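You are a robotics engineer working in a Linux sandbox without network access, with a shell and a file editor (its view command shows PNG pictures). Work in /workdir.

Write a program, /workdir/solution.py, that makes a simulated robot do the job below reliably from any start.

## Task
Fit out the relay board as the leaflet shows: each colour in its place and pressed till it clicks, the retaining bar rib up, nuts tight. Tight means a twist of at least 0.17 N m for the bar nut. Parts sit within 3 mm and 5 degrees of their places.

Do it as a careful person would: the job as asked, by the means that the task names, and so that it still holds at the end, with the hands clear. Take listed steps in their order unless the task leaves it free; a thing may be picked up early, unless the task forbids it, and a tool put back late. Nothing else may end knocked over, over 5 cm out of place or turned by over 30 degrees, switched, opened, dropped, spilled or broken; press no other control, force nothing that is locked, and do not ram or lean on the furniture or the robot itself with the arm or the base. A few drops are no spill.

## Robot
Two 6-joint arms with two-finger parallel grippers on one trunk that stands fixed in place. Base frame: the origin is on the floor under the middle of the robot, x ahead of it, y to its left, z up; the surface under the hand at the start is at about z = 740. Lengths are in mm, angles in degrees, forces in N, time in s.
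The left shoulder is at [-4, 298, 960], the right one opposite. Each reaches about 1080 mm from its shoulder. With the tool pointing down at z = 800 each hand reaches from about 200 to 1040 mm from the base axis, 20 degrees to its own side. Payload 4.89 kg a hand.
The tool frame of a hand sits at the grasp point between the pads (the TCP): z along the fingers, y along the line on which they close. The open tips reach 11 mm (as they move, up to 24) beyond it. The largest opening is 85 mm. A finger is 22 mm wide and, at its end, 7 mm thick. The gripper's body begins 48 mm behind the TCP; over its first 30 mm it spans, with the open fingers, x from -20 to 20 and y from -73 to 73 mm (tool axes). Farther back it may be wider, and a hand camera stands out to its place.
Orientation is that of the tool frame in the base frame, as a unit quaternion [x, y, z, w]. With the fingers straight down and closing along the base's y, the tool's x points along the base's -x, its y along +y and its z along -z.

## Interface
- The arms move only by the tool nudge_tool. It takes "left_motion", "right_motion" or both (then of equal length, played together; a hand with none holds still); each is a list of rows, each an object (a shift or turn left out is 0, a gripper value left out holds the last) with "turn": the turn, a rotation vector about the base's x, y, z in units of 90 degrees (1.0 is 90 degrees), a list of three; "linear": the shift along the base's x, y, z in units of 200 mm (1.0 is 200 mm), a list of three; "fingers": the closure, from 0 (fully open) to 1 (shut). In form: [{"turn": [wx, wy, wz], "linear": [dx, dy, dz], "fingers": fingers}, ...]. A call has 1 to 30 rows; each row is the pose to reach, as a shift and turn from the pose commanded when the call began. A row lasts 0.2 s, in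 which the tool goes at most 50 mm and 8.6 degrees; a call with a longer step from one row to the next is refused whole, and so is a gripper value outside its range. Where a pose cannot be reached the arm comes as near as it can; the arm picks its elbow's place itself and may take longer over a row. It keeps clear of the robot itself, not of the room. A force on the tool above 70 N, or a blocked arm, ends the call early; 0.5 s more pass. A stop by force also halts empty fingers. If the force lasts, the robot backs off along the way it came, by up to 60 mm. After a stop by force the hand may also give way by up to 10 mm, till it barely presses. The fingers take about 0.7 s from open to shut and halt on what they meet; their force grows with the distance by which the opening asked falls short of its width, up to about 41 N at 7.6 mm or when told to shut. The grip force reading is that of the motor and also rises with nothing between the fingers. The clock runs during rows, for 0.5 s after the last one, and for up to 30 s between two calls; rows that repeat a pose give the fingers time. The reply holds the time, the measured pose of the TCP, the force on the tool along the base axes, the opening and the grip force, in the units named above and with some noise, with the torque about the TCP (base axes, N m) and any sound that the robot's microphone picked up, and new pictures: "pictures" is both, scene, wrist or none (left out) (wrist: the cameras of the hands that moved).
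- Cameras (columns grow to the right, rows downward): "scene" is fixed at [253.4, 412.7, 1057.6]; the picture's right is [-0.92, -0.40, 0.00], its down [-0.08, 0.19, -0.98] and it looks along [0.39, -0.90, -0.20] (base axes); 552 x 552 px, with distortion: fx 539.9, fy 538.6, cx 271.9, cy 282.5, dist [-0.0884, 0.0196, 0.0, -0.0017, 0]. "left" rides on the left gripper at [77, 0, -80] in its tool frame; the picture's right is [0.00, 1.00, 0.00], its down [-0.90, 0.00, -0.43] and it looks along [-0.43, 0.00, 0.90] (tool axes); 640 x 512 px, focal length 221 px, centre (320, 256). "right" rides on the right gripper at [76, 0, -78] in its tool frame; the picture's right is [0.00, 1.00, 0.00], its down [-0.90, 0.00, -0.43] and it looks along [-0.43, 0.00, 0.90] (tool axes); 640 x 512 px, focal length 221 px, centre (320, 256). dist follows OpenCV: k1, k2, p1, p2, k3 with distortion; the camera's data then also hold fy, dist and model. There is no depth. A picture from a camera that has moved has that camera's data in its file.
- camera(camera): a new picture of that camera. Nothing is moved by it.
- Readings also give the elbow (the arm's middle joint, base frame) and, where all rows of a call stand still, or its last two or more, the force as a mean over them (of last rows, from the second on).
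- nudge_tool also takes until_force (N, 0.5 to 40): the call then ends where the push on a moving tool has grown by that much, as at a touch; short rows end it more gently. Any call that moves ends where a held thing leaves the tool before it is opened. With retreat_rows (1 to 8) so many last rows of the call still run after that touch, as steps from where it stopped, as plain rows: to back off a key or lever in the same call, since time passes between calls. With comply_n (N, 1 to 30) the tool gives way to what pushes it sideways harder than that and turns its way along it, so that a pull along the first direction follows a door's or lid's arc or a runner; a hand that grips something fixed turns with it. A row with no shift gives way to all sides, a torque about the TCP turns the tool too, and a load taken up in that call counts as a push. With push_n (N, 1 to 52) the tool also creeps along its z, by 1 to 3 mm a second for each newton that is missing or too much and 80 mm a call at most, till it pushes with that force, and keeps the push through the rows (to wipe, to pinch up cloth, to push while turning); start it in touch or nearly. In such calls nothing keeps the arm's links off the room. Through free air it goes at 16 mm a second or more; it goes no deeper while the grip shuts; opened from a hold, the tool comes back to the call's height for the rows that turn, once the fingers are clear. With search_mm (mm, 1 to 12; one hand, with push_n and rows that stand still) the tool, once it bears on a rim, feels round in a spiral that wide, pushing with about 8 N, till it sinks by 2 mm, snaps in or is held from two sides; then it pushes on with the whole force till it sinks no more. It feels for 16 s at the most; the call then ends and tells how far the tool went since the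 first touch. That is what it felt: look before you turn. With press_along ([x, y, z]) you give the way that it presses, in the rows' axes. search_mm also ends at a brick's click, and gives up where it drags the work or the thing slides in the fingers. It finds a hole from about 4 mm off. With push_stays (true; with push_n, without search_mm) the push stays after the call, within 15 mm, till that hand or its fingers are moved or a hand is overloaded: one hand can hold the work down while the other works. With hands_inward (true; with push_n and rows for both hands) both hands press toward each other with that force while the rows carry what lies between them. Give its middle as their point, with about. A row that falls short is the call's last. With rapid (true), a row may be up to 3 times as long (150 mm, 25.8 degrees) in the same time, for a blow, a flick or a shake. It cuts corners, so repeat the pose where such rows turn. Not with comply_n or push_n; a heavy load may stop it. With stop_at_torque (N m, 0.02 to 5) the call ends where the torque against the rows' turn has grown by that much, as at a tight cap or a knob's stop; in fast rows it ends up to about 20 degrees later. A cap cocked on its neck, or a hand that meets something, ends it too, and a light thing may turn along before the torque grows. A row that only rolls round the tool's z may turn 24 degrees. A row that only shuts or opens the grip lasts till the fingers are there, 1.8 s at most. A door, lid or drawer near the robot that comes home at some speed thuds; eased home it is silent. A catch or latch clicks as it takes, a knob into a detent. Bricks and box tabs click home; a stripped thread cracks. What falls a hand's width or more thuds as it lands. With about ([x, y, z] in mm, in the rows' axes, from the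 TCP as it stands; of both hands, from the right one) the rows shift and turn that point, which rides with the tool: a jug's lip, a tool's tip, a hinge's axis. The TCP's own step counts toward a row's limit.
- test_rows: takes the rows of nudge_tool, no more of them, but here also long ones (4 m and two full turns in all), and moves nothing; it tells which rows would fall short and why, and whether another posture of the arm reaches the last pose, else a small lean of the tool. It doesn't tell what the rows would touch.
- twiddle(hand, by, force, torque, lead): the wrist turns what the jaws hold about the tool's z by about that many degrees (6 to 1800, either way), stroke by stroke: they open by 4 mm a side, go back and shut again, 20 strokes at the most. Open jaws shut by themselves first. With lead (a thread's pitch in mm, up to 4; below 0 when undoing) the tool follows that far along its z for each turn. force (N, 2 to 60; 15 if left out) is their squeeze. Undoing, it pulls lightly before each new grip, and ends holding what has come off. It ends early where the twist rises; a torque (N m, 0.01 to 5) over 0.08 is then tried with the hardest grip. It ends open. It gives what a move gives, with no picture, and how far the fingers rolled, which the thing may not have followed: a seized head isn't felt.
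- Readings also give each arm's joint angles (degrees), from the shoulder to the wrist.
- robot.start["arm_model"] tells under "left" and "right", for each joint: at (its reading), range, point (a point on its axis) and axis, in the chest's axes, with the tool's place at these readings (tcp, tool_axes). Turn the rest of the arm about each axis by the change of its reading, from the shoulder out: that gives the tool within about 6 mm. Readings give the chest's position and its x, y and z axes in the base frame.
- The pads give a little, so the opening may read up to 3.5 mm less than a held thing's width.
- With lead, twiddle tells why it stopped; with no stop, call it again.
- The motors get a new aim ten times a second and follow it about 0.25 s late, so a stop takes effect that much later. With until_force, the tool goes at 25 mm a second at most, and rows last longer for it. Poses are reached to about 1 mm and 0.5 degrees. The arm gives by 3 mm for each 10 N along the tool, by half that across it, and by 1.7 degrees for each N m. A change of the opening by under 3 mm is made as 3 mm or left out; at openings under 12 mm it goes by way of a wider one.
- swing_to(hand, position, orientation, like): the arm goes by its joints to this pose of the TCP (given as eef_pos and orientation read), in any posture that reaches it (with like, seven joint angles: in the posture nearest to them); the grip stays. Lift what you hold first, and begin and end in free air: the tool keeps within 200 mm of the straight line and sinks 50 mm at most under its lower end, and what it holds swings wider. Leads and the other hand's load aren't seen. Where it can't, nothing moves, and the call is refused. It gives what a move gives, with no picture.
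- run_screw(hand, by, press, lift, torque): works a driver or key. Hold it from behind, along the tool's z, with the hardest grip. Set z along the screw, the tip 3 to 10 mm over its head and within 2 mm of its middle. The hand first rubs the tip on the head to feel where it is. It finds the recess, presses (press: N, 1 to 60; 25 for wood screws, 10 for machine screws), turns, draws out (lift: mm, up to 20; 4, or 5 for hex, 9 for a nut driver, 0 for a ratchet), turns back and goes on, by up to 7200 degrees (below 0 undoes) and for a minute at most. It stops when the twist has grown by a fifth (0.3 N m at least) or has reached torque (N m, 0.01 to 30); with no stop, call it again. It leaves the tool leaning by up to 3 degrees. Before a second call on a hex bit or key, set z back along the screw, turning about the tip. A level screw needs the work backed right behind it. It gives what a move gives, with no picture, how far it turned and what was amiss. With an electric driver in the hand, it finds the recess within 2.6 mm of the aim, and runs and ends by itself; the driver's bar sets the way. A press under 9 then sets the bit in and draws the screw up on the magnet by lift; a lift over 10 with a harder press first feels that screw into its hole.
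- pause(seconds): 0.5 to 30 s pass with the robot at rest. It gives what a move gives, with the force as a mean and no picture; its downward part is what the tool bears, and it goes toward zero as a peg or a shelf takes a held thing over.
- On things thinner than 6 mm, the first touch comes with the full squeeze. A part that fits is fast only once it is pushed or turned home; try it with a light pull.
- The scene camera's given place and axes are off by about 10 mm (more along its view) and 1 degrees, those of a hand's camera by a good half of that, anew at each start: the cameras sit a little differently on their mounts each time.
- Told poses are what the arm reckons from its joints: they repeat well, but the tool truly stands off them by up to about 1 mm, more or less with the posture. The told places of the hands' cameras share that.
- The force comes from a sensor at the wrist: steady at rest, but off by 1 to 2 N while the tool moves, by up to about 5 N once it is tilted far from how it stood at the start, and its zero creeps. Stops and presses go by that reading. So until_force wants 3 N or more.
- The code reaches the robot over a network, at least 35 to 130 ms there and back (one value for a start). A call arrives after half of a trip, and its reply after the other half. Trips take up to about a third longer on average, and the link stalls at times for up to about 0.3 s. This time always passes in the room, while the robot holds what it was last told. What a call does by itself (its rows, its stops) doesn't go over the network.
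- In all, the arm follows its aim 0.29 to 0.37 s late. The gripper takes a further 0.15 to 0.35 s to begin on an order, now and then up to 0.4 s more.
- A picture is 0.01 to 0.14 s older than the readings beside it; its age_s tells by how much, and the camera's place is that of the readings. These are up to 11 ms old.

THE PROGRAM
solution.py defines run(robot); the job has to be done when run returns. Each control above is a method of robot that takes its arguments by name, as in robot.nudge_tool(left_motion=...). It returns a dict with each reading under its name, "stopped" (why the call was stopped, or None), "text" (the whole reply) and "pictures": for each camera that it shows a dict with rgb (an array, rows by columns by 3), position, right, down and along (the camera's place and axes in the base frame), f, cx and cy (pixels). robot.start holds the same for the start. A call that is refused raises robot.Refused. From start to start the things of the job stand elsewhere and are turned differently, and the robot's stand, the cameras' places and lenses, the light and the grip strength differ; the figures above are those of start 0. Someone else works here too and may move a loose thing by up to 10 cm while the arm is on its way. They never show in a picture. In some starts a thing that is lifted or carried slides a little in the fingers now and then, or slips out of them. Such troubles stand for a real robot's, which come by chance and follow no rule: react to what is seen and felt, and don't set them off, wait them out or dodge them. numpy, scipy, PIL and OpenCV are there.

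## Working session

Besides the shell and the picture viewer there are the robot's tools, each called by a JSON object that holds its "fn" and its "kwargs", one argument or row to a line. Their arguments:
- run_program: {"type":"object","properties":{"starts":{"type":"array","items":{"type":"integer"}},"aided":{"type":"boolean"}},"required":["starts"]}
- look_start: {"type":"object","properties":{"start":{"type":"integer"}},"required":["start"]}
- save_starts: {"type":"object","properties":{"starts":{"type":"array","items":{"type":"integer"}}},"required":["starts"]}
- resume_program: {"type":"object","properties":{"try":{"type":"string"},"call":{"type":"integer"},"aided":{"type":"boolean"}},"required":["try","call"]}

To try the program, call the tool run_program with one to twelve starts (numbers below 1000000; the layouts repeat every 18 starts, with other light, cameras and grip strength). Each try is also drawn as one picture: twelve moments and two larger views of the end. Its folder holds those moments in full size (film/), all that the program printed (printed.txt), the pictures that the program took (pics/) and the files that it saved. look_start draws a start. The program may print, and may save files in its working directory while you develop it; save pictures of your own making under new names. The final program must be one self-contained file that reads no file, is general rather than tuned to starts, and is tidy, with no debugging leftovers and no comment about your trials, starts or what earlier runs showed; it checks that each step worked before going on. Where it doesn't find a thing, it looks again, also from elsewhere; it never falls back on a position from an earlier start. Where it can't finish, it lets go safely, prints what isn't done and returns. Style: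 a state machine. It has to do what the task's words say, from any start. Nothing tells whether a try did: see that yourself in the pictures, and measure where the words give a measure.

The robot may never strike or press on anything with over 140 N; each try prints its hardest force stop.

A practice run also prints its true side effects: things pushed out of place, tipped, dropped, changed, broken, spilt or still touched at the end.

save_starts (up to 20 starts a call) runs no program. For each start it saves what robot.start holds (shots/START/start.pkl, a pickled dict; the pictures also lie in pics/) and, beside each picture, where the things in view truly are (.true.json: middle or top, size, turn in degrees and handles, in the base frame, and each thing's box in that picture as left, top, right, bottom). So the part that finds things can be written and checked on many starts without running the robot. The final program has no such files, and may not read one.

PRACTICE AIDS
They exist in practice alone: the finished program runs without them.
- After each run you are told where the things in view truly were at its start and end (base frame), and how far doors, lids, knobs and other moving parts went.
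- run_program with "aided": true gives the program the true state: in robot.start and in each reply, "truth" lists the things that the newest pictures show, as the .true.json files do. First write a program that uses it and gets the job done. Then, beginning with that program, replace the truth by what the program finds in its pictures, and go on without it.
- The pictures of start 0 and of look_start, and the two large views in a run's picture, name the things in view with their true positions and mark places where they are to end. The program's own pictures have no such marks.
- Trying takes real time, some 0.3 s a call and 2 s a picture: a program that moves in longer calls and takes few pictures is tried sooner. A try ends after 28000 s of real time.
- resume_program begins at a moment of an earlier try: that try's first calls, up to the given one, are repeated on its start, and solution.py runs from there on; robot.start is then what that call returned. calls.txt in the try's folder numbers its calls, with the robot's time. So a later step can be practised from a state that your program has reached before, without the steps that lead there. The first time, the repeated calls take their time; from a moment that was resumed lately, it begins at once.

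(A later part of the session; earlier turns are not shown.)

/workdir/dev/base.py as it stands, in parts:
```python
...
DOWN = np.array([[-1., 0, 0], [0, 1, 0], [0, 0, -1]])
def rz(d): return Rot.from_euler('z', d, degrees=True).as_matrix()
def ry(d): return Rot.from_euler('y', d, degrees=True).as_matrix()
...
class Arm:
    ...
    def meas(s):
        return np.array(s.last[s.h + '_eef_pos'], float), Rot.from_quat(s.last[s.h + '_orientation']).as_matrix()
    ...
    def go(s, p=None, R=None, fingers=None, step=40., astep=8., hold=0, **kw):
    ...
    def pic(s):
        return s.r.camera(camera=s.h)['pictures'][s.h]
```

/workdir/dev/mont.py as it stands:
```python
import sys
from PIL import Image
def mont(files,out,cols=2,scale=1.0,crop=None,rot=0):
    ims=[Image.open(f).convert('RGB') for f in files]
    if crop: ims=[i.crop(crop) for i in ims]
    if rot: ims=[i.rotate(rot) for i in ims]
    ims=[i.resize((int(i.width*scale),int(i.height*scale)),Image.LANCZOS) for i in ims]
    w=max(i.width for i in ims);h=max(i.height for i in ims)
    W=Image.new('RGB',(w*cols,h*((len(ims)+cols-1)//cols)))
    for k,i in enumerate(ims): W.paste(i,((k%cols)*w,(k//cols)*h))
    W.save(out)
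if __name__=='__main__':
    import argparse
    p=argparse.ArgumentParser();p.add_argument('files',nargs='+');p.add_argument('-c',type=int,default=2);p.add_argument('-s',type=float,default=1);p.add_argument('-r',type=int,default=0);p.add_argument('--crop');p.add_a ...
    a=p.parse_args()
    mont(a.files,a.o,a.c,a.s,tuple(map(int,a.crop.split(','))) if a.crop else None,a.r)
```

View /tmp/m.png

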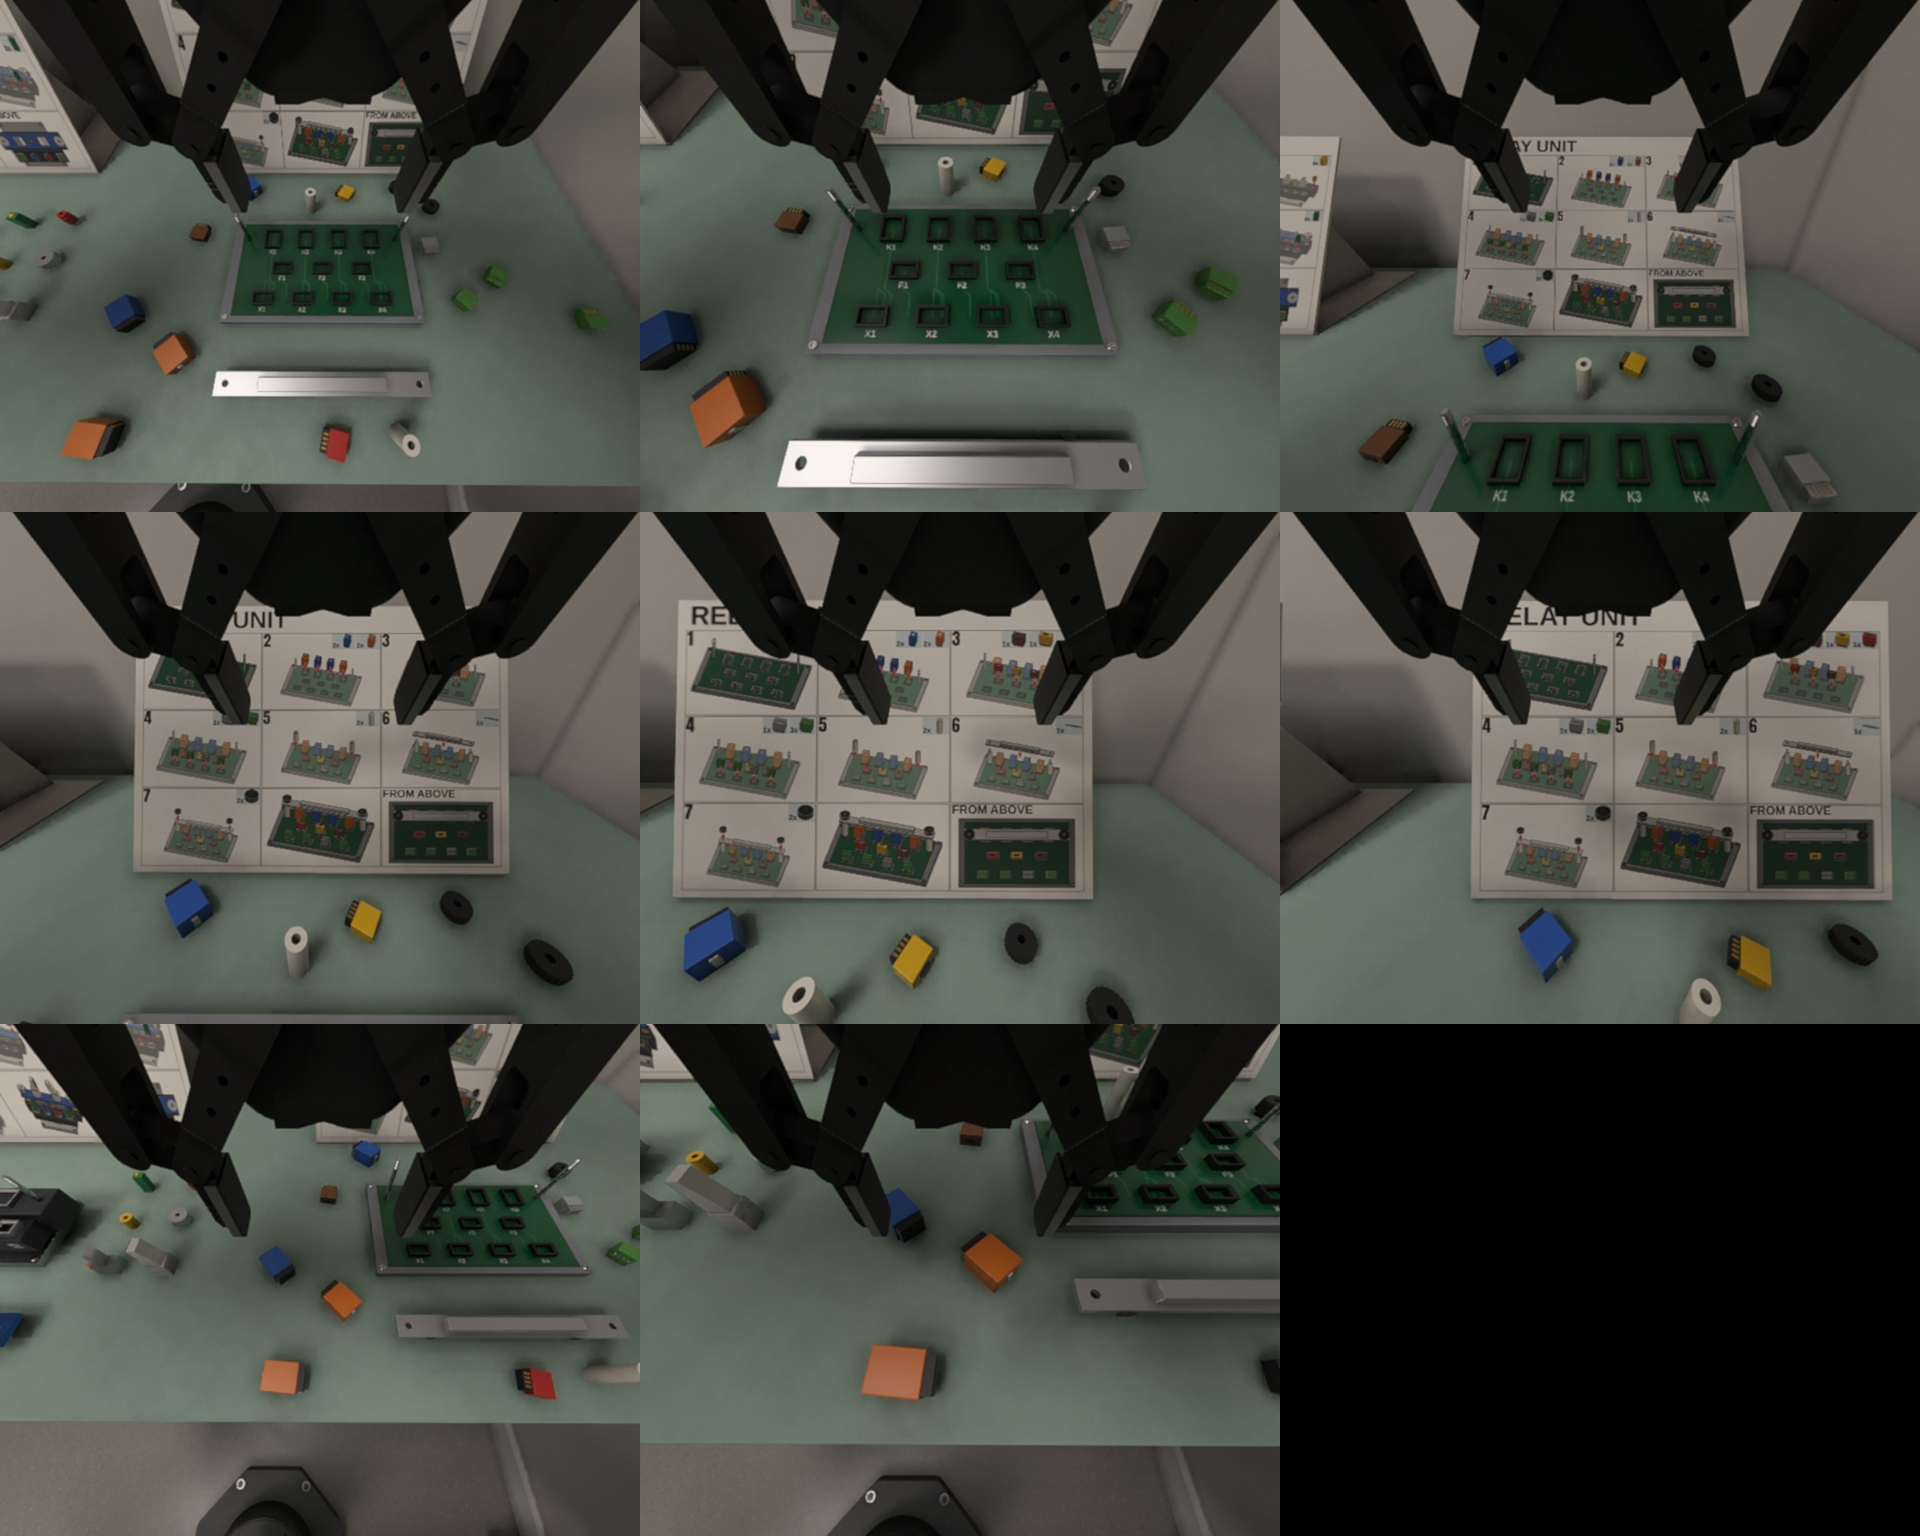

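View /workdir/runs/003_start0/film.png

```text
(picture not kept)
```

```bash
cd /workdir; python3 dev/mont.py runs/003_start0/pics/011_right.png runs/003_start0/pics/009_right.png -c 1 -r 180 -s 2.6 --crop 120,110,640,440 -o /tmp/a.png;  python3 dev/mont.py $(for i in $(seq 0 17); do echo shots/$i/pics/000_scene.png; done) -c 6 -s 0.6
```

```text
(no output)
```

View /tmp/a.png

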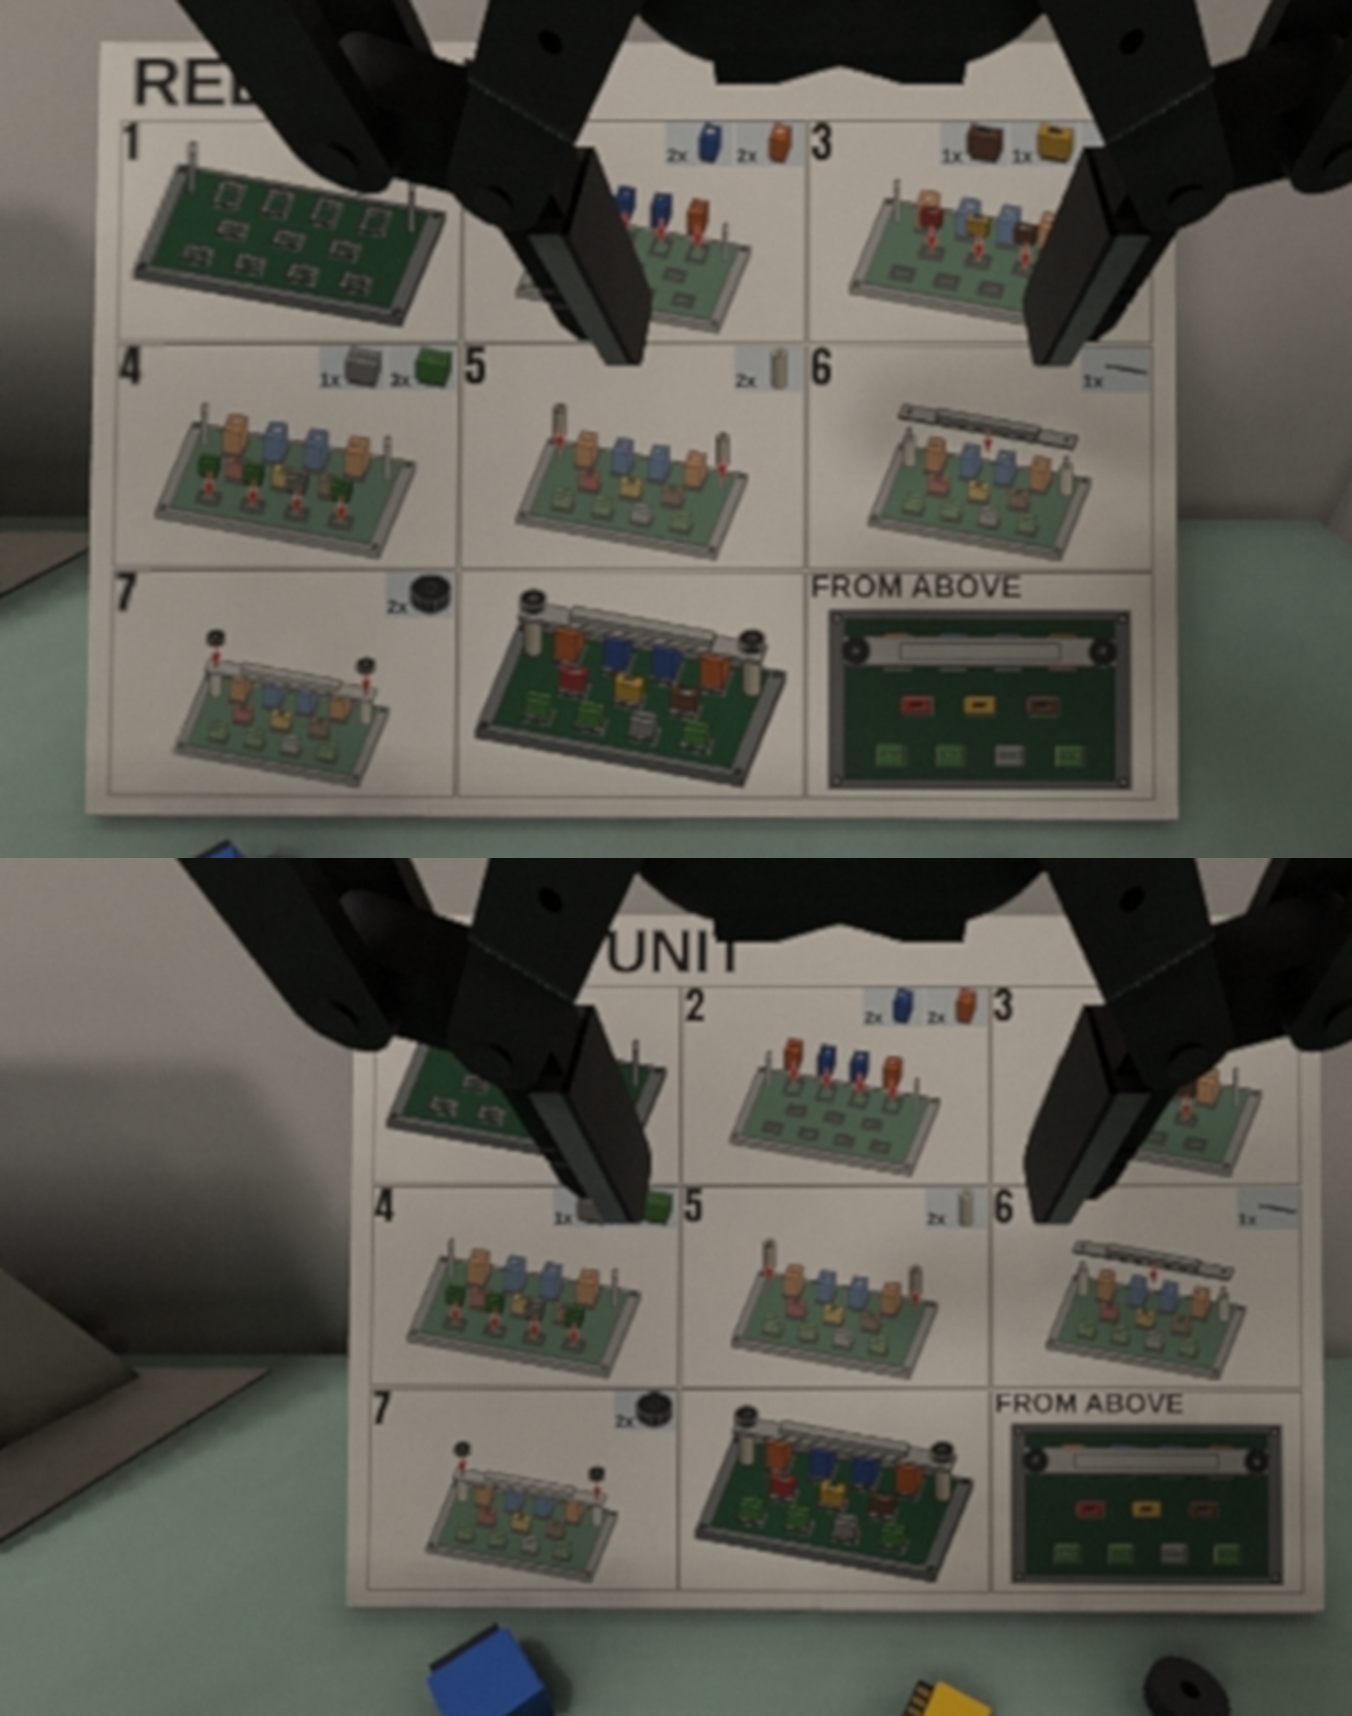

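View /tmp/m.png

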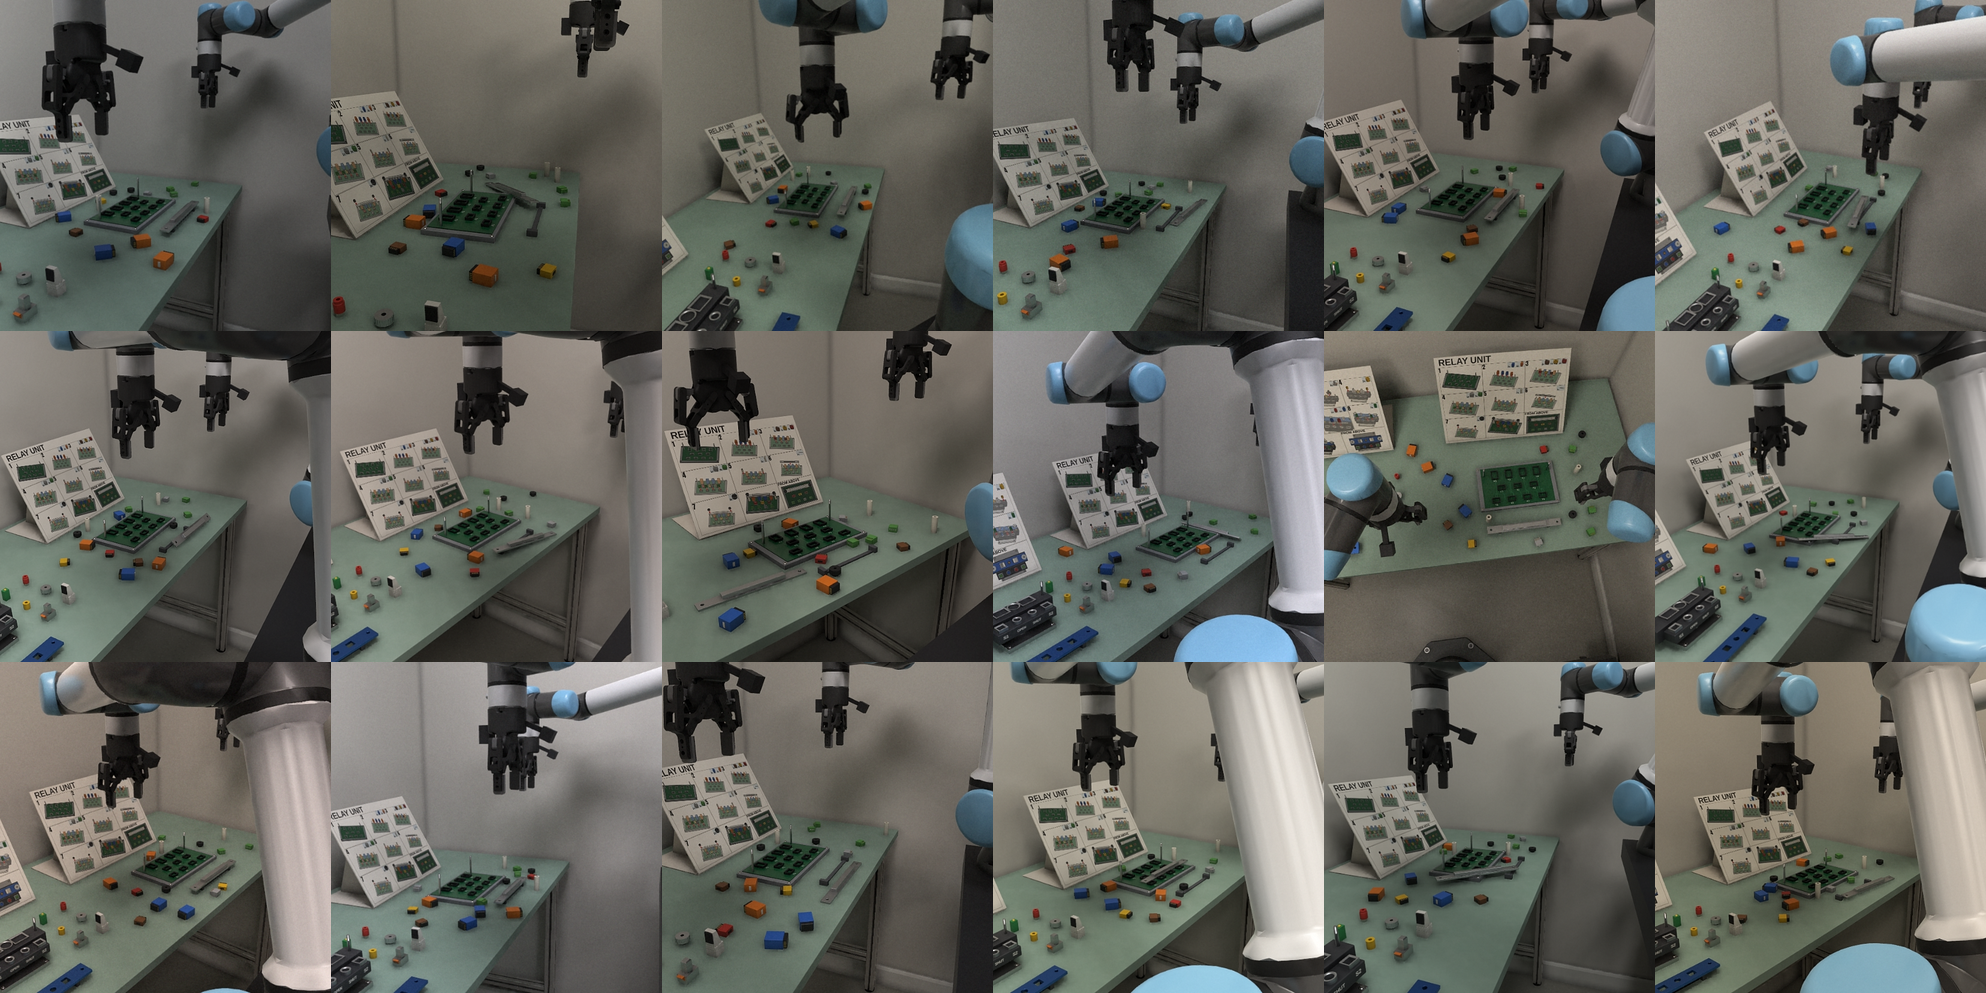

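```bash
cd /workdir; cat dev/base.py > solution.py; cat >> solution.py <<'EOF'

def run(robot):
    a = Arm(robot, 'right'); l = Arm(robot, 'left')
    l.go([450, 450, 1050])
    out = []
    def shot(tag):
        p = a.pic(); p = dict(p); p['tcp'] = a.meas(); p['tag'] = tag; p['opening'] = a.last['right_opening']; out.append(p)
    def look(target, yaw, dist, tilt=0, tag='', off=0):
        # camera looks at target; tool tilted by tilt about its y
        R = rz(yaw) @ ry(tilt) @ DOWN
        ang = math.radians(25.5 - off)
        d = R @ np.array([-math.sin(ang), 0, math.cos(ang)])
        cam = np.array(target) - d * dist
        a.go(cam - R @ np.array([77, 0, -80]), R); shot(tag)
    B = [680, -360, 752]
    a.go([640, -360, 950], DOWN)
    look(B, 0, 210, 0, 'board', 10)
    look(B, 0, 210, 20, 'board', 10)
    look(B, 0, 230, -20, 'board', 10)
    look(B, 60, 210, 0, 'board', 10)
    look(B, 120, 210, 0, 'board', 10)
    look(B, 60, 260, 10, 'board', 10)
    look(B, -60, 210, 0, 'board', 10)
    look(B, -120, 210, 0, 'board', 10)
    look(B, -60, 260, 10, 'board', 10)
    a.go([600, -360, 950], DOWN)
    for name, c in [('term', [634, -553, 748]), ('grey', [714, -521, 748])]:
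        for yaw in (-90, 0, 90):
            a.go(a.p * [1, 1, 0] + [0, 0, 880])
            look(c, yaw, 140, 0, name, 10)
    a.go(a.p * [1, 1, 0] + [0, 0, 900])
    for name, c in [('fuse', [480, -373, 746]), ('relay', [567, -181, 750])]:
        for yaw in (90, 0, -90):
            a.go(a.p * [1, 1, 0] + [0, 0, 880])
            look(c, yaw, 140, 0, name, 10)
    a.go([600, -360, 950], DOWN)
    for f in (0.25, 0.5, 0.67, 0.8, 1.0):
        a.go(fingers=f, hold=5); shot('fingers'); print(f, a.last['right_opening'], a.last['right_gripper_force'])
    pickle.dump(out, open('shots.pkl', 'wb'))
    print(robot.test_rows(right_motion=[dict(linear=[2.5,0,0])])['text'])
    print([k for k in a.last])
EOF
```

```text
(no output)
```

{"fn": "run_program", "kwargs": {
  "starts": [0]
}}

```text
start 0: the program ran to its end; ended at 93 s after 70 calls; force stops 0; side effects: none; picture: runs/004_start0/film.png
truly, at the start (base frame, mm): retaining bar middle [535.0, -360.0, 761.0], turned -90.0 degrees; pillar middle [488.0, -441.0, 762.0], turned -31.0 degrees; pillar middle [787.0, -343.0, 762.0], turned -14.0 degrees; orange relay middle [567.0, -181.0, 750.0], turned 43.0 degrees; blue relay middle [612.0, -106.0, 750.0], turned -140.0 degrees; blue relay middle [829.0, -233.0, 750.0], turned 47.0 degrees; orange relay middle [485.0, -123.0, 750.0], turned -95.0 degrees; red fuse plug middle [480.0, -373.0, 746.0], turned -13.0 degrees; yellow fuse plug middle [819.0, -399.0, 746.0], turned -30.0 degrees; brown fuse plug middle [739.0, -171.0, 746.0], turned -100.0 degrees; green terminal block middle [608.0, -706.0, 748.0], turned -91.0 degrees; green terminal block middle [634.0, -553.0, 748.0], turned -139.0 degrees; grey terminal block middle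 [714.0, -521.0, 748.0], turned 95.0 degrees; green terminal block middle [665.0, -604.0, 748.0], turned 54.0 degrees; bar nut middle [787.0, -538.0, 748.0], turned -151.0 degrees; bar nut middle [828.0, -488.0, 748.0], turned -149.0 degrees
truly, at the end (base frame, mm): retaining bar middle [535.0, -360.0, 761.0], turned -90.0 degrees; pillar middle [488.0, -441.0, 762.0], turned -31.0 degrees; pillar middle [787.0, -343.0, 762.0], turned -14.0 degrees; orange relay middle [567.0, -181.0, 750.0], turned 43.0 degrees; blue relay middle [612.0, -106.0, 750.0], turned -140.0 degrees; blue relay middle [829.0, -233.0, 750.0], turned 47.0 degrees; orange relay middle [485.0, -123.0, 750.0], turned -95.0 degrees; red fuse plug middle [480.0, -373.0, 746.0], turned -13.0 degrees; yellow fuse plug middle [819.0, -399.0, 746.0], turned -30.0 degrees; brown fuse plug middle [739.0, -171.0, 746.0], turned -100.0 degrees; green terminal block middle [608.0, -706.0, 748.0], turned -91.0 degrees; green terminal block middle [634.0, -553.0, 748.0], turned -139.0 degrees; grey terminal block middle [714.0, -521.0, 748.0], turned 95.0 degrees; green terminal block middle [665.0, -604.0, 748.0], turned 54.0 degrees; bar nut middle [787.0, -538.0, 748.0], turned -151.0 degrees; bar nut middle [828.0, -488.0, 748.0], turned -149.0 degrees
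0.25 63.9 0.0
0.5 42.0 0.1
0.67 27.9 0.0
0.8 17.1 0.0
1.0 0.0 30.9
right hand would fall short: row 1 (row 1: joint 3 at its end (1 is at the shoulder); short by 186.0 mm and 0.0 degrees; no clear posture reaches the last pose from here)
['stopped', 'text', 'clock', 'left_eef_pos', 'left_orientation', 'left_contact_force', 'left_mean force', 'left_torque', 'left_opening', 'left_gripper_force', 'left_joint angles', 'left_elbow', 'right_eef_pos', 'right_orientation', 'right_contact_force', 'right_mean force', 'right_torque', 'right_opening', 'right_gripper_force', 'right_joint angles', 'right_elbow', "right joints allow a turn about the tool's z of", 'chest position', 'chest axes', 'pictures']
```

{"fn": "save_starts", "kwargs": {
  "starts": [18,19,20,38,1000,1001]
}}

```text
shots/18: start.pkl, pics/000_scene.true.json, pics/000_right.true.json, pics/000_left.true.json
shots/19: start.pkl, pics/000_scene.true.json, pics/000_right.true.json, pics/000_left.true.json
shots/20: start.pkl, pics/000_scene.true.json, pics/000_right.true.json, pics/000_left.true.json
shots/38: start.pkl, pics/000_scene.true.json, pics/000_right.true.json, pics/000_left.true.json
shots/1000: start.pkl, pics/000_scene.true.json, pics/000_right.true.json, pics/000_left.true.json
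shots/1001: start.pkl, pics/000_scene.true.json, pics/000_right.true.json, pics/000_left.true.json
```

```bash
cd /workdir; python3 -c "
import pickle,json,glob
for s in [18,20,38,1000]:
    d=pickle.load(open(f'shots/{s}/start.pkl','rb'))
    print(s,s%18,'L',d['left_eef_pos'],'R',d['right_eef_pos'], d['pictures']['right']['f'],d['pictures']['left']['f'])
    T={}
    for c in ['scene','left','right']:
        for t in json.load(open(f'shots/{s}/pics/000_{c}.true.json'))['things']:
            T[(t['name'],tuple(t['centre']))]=t
    print('   ', '; '.join(f\"{k[0]} {int(k[1][0])},{int(k[1][1])},{int(k[1][2])} y{int(t['yaw'])} t{t['tilt']}\" for k,t in sorted(T.items())[:5]))
from PIL import Image
import numpy as np
S=pickle.load(open('runs/004_start0/shots.pkl','rb'))
ims=[Image.fromarray(s['rgb']).rotate(180).crop((260,235,380,355)).resize((360,360),Image.BICUBIC) for s in S if s['tag'] in('term','grey','fuse','relay')]
W=Image.new('RGB',(360*6,720))
for i,im in enumerate(ims): W.paste(im,((i%6)*360,(i//6)*360))
W=Image.fromarray((255*(np.array(W)/255.)**0.7).astype('uint8')).resize((1800,600))
W.save('/tmp/m.png')
ims=[Image.fromarray(s['rgb']).rotate(180).crop((130,130,510,440)).resize((760,620),Image.BICUBIC) for s in (S[0],S[3])]
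W=Image.new('RGB',(760*2,620))
for i,im in enumerate(ims): W.paste(im,((i%6)*760,0))
W=Image.fromarray((255*(np.array(W)/255.)**0.7).astype('uint8'))
W.save('/tmp/a.png')
"
```

```text
18 0 L [469.4, -68.5, 1105.3] R [449.7, -587.8, 1023.2] 221.0 221.0
    bar nut 787,-538,748 y-151 t0; bar nut 828,-488,748 y-149 t0; blue relay 612,-105,750 y-140 t90; blue relay 829,-233,750 y47 t90; brown fuse plug 739,-171,746 y-100 t90
20 2 L [607.0, 480.6, 1097.4] R [555.9, -72.3, 1049.3] 221.0 221.0
    bar nut 739,94,748 y51 t0; bar nut 996,109,748 y64 t0; blue relay 540,332,750 y-160 t90; blue relay 848,421,750 y84 t90; brown fuse plug 637,615,746 y-177 t90
38 2 L [571.1, 529.3, 1060.4] R [556.1, -72.4, 1018.0] 221.0 221.0
    bar nut 739,94,748 y51 t0; bar nut 996,109,748 y64 t0; blue relay 540,332,750 y-160 t90; blue relay 848,421,750 y84 t90; brown fuse plug 637,615,746 y-177 t90
1000 10 L [560.2, 13.5, 1072.9] R [456.3, -473.2, 1024.1] 221.0 221.0
    bar nut 605,-526,748 y-119 t0; bar nut 894,-623,748 y-121 t0; blue relay 662,-175,750 y36 t90; blue relay 776,-129,750 y-30 t90; brown fuse plug 622,-115,746 y-56 t90
```

View /tmp/m.png

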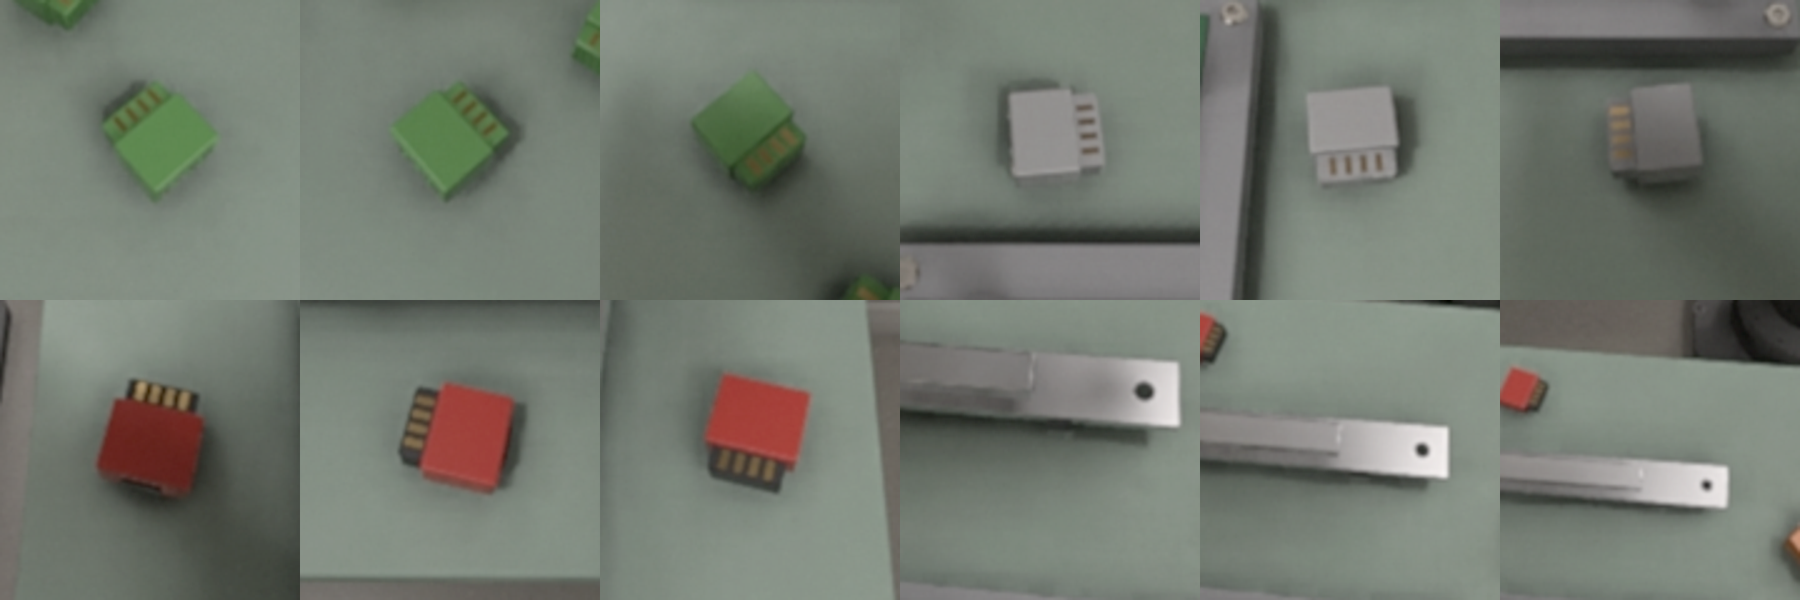

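View /tmp/a.png

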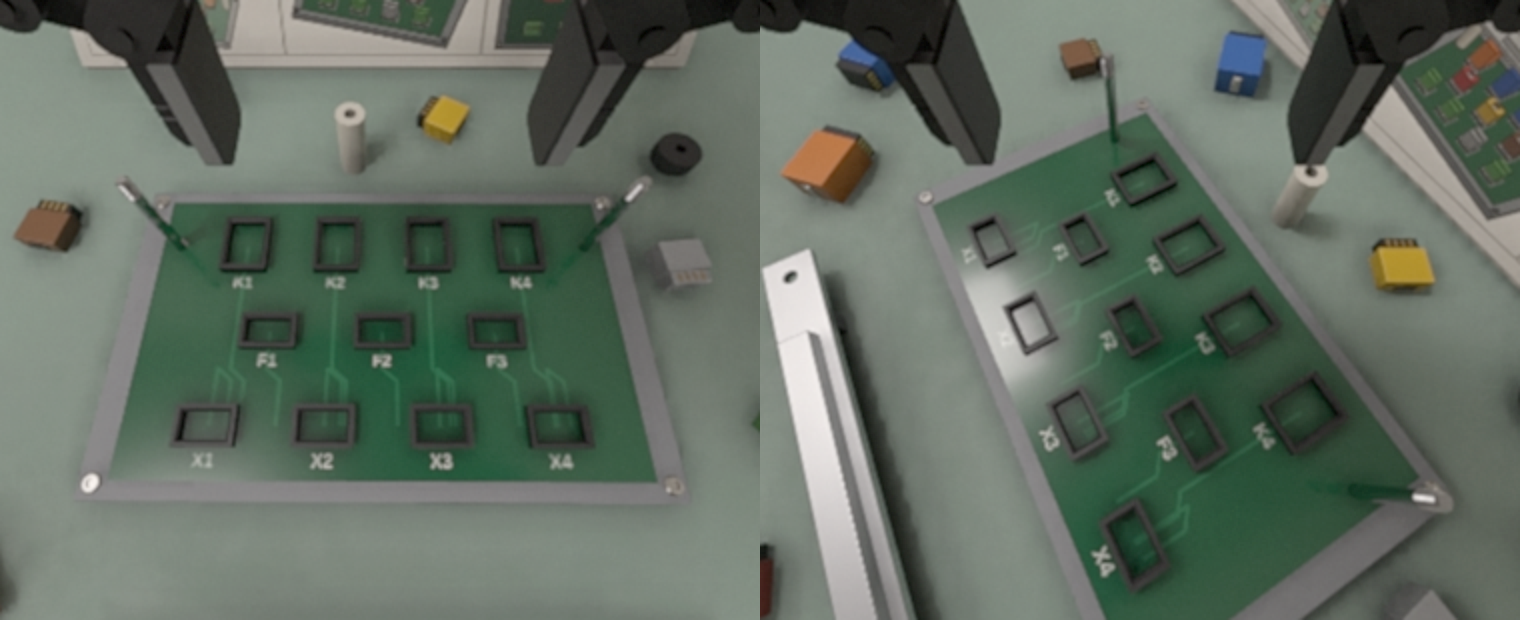

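```bash
cd /workdir; cat > dev/t1.py <<'EOF'
import pickle, numpy as np, cv2
from scipy.spatial.transform import Rotation as Rot
from PIL import Image
S=pickle.load(open('runs/004_start0/shots.pkl','rb'))
np.set_printoptions(precision=2,suppress=True,linewidth=150)
for s in S[15:23]:
    p,R=s['tcp']; C=np.c_[s['right'],s['down'],s['along']]
    print(s['tag'],p,Rot.from_matrix(R@np.diag([-1,1,-1])).as_rotvec(degrees=True), R.T@(s['position']-p), Rot.from_matrix(R.T@C).as_rotvec(degrees=True))
def ortho(s,c,w,h,z,res):
    u,v=np.meshgrid(np.arange(int(w/res))*res-w/2,np.arange(int(h/res))*res-h/2)
    P=np.stack([c[0]-v,c[1]-u,np.full_like(u,z)],-1)-s['position']
    d=P@s['along']; x=s['cx']+s['f']*(P@s['right'])/d; y=s['cy']+s['f']*(P@s['down'])/d
    return cv2.remap(s['rgb'],(x-.5).astype('f4'),(y-.5).astype('f4'),cv2.INTER_CUBIC)
im=ortho(S[0],(685,-360),280,180,754,0.2)
im=(255*(im/255.)**0.7).astype('uint8')
for k in range(0,1400,100): cv2.line(im,(k,0),(k,10),(255,0,0)); cv2.putText(im,str(int(k*.2-140)),(k,25),0,.4,(255,0,0))
for k in range(50,900,100): cv2.line(im,(0,k),(10,k),(255,0,0)); cv2.putText(im,str(int(90-k*.2)),(12,k),0,.4,(255,0,0))
Image.fromarray(im).save('/tmp/m.png')
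EOF
python3 dev/t1.py
```

```text
fuse [ 479.8 -333.   800.5] [-0.13  0.13 89.84] [ 74.82   0.39 -78.29] [-20.1  -20.07  88.35]
fuse [ 519.7 -372.5  800.6] [ 0.11  0.23 -0.11] [ 76.02   0.51 -78.5 ] [-19.93 -19.84  88.3 ]
fuse [ 479.7 -412.2  800.9] [  0.     0.13 -89.84] [ 76.41   0.41 -78.09] [-19.88 -19.95  88.4 ]
relay [ 522.1 -284.8  844.3] [   0.35    0.53 -175.3 ] [ 75.96  -0.16 -77.88] [-20.05 -20.09  88.37]
relay [ 522.5 -286.1  918.2] [   0.18    0.53 -175.3 ] [ 75.26  -0.81 -78.33] [-19.98 -20.    88.34]
relay [ 522.5 -287.   993.7] [  -0.      0.88 -175.76] [ 75.62  -0.59 -78.17] [-20.   -20.07  88.38]
fingers [ 555.  -426.5 1138.7] [ -0.38   0.25 -85.87] [ 76.68  -0.12 -78.09] [-19.96 -19.99  88.4 ]
fingers [ 554.9 -426.5 1138.7] [ -0.38   0.25 -85.87] [ 76.67  -0.02 -78.09] [-19.96 -19.99  88.4 ]
```

View /tmp/m.png

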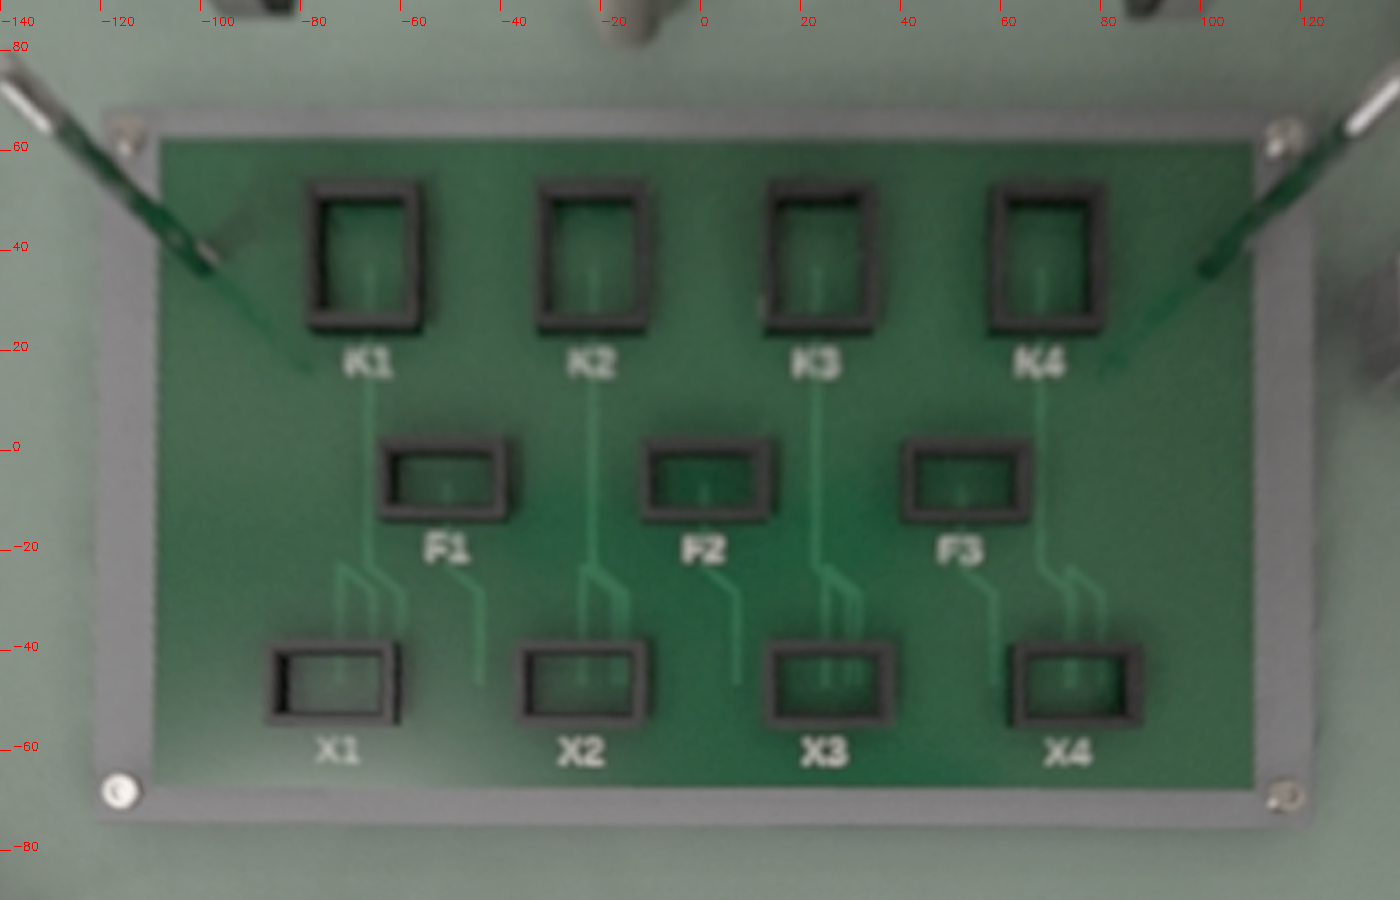

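```bash
cd /workdir; cat > dev/t2.py <<'EOF'
import pickle, numpy as np, cv2
from scipy.spatial.transform import Rotation as Rot
from PIL import Image
np.set_printoptions(precision=2,suppress=True,linewidth=150)
for s in list(range(0,8))+[18,20,38]:
    d=pickle.load(open(f'shots/{s}/start.pkl','rb'))
    o=[]
    for h in ('left','right'):
        p=np.array(d[h+'_eef_pos']);R=Rot.from_quat(d[h+'_orientation']).as_matrix(); v=d['pictures'][h]
        C=np.c_[v['right'],v['down'],v['along']]
        o+=[R.T@(v['position']-p), Rot.from_matrix(R.T@C).as_rotvec(degrees=True)]
    print(s,*o)
def ortho(s,c,w,h,z,res):
    u,v=np.meshgrid(np.arange(int(w/res))*res-w/2,np.arange(int(h/res))*res-h/2)
    P=np.stack([c[0]-v,c[1]-u,np.full_like(u,z)],-1)-s['position']
    d=np.maximum(P@s['along'],1); x=s['cx']+s['f']*(P@s['right'])/d; y=s['cy']+s['f']*(P@s['down'])/d
    return cv2.remap(s['rgb'],(x-.5).astype('f4'),(y-.5).astype('f4'),cv2.INTER_CUBIC)
d=pickle.load(open(f'shots/7/start.pkl','rb'))
a=ortho(d['pictures']['right'],(700,-400),1400,1400,740,2)
b=ortho(d['pictures']['right'],(700,-400),1400,1400,0,2)
im=np.hstack([a,b]).copy()
for k in range(0,700,50):
    for o in (0,700):
        cv2.line(im,(k+o,0),(k+o,10),(255,0,0)); cv2.putText(im,str(int(-400+700-2*k)),(k+o,25),0,.4,(255,0,0))
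        cv2.line(im,(o,k),(o+10,k),(255,0,0)); cv2.putText(im,str(int(1400-k*2)),(o+12,k),0,.4,(255,0,0))
Image.fromarray(im).save('/tmp/m.png')
EOF
python3 dev/t2.py
```

```text
0 [ 76.84   1.65 -79.35] [-19.96 -19.88  88.35] [ 75.9    0.86 -78.2 ] [-19.95 -19.91  88.38]
1 [ 75.7    0.85 -79.4 ] [-19.99 -20.03  88.35] [ 76.64   0.44 -80.55] [-19.92 -19.94  88.38]
2 [ 77.8   0.  -79.6] [-19.95 -20.02  88.39] [ 77.46  -0.1  -80.35] [-19.95 -20.03  88.39]
3 [ 77.4   1.2 -79.8] [-19.93 -19.93  88.41] [ 77.1   0.5 -80.1] [-19.96 -19.91  88.41]
4 [ 76.66   0.75 -79.65] [-20.03 -19.99  88.38] [ 76.9    0.35 -80.3 ] [-20.05 -20.07  88.29]
5 [ 76.2   0.7 -79.2] [-20.06 -19.99  88.41] [ 76.4   0.5 -80.1] [-20.04 -19.95  88.35]
6 [ 75.6  -0.2 -79.6] [-19.87 -19.94  88.37] [ 76.3   0.3 -80.6] [-19.88 -19.87  88.37]
7 [ 73.1   0.1 -74.4] [-20.04 -20.04  88.38] [ 76.4    0.04 -80.4 ] [-20.   -19.99  88.39]
18 [ 76.2   0.6 -79.6] [-20.01 -19.98  88.43] [ 76.56   0.3  -80.25] [-20.05 -19.95  88.46]
20 [ 76.44   0.7  -79.75] [-19.99 -20.05  88.34] [ 77.1    0.36 -80.1 ] [-19.98 -20.06  88.3 ]
38 [ 77.84  -1.24 -79.56] [-19.93 -20.01  88.27] [ 77.04  -0.48 -80.16] [-19.91 -20.02  88.3 ]
```

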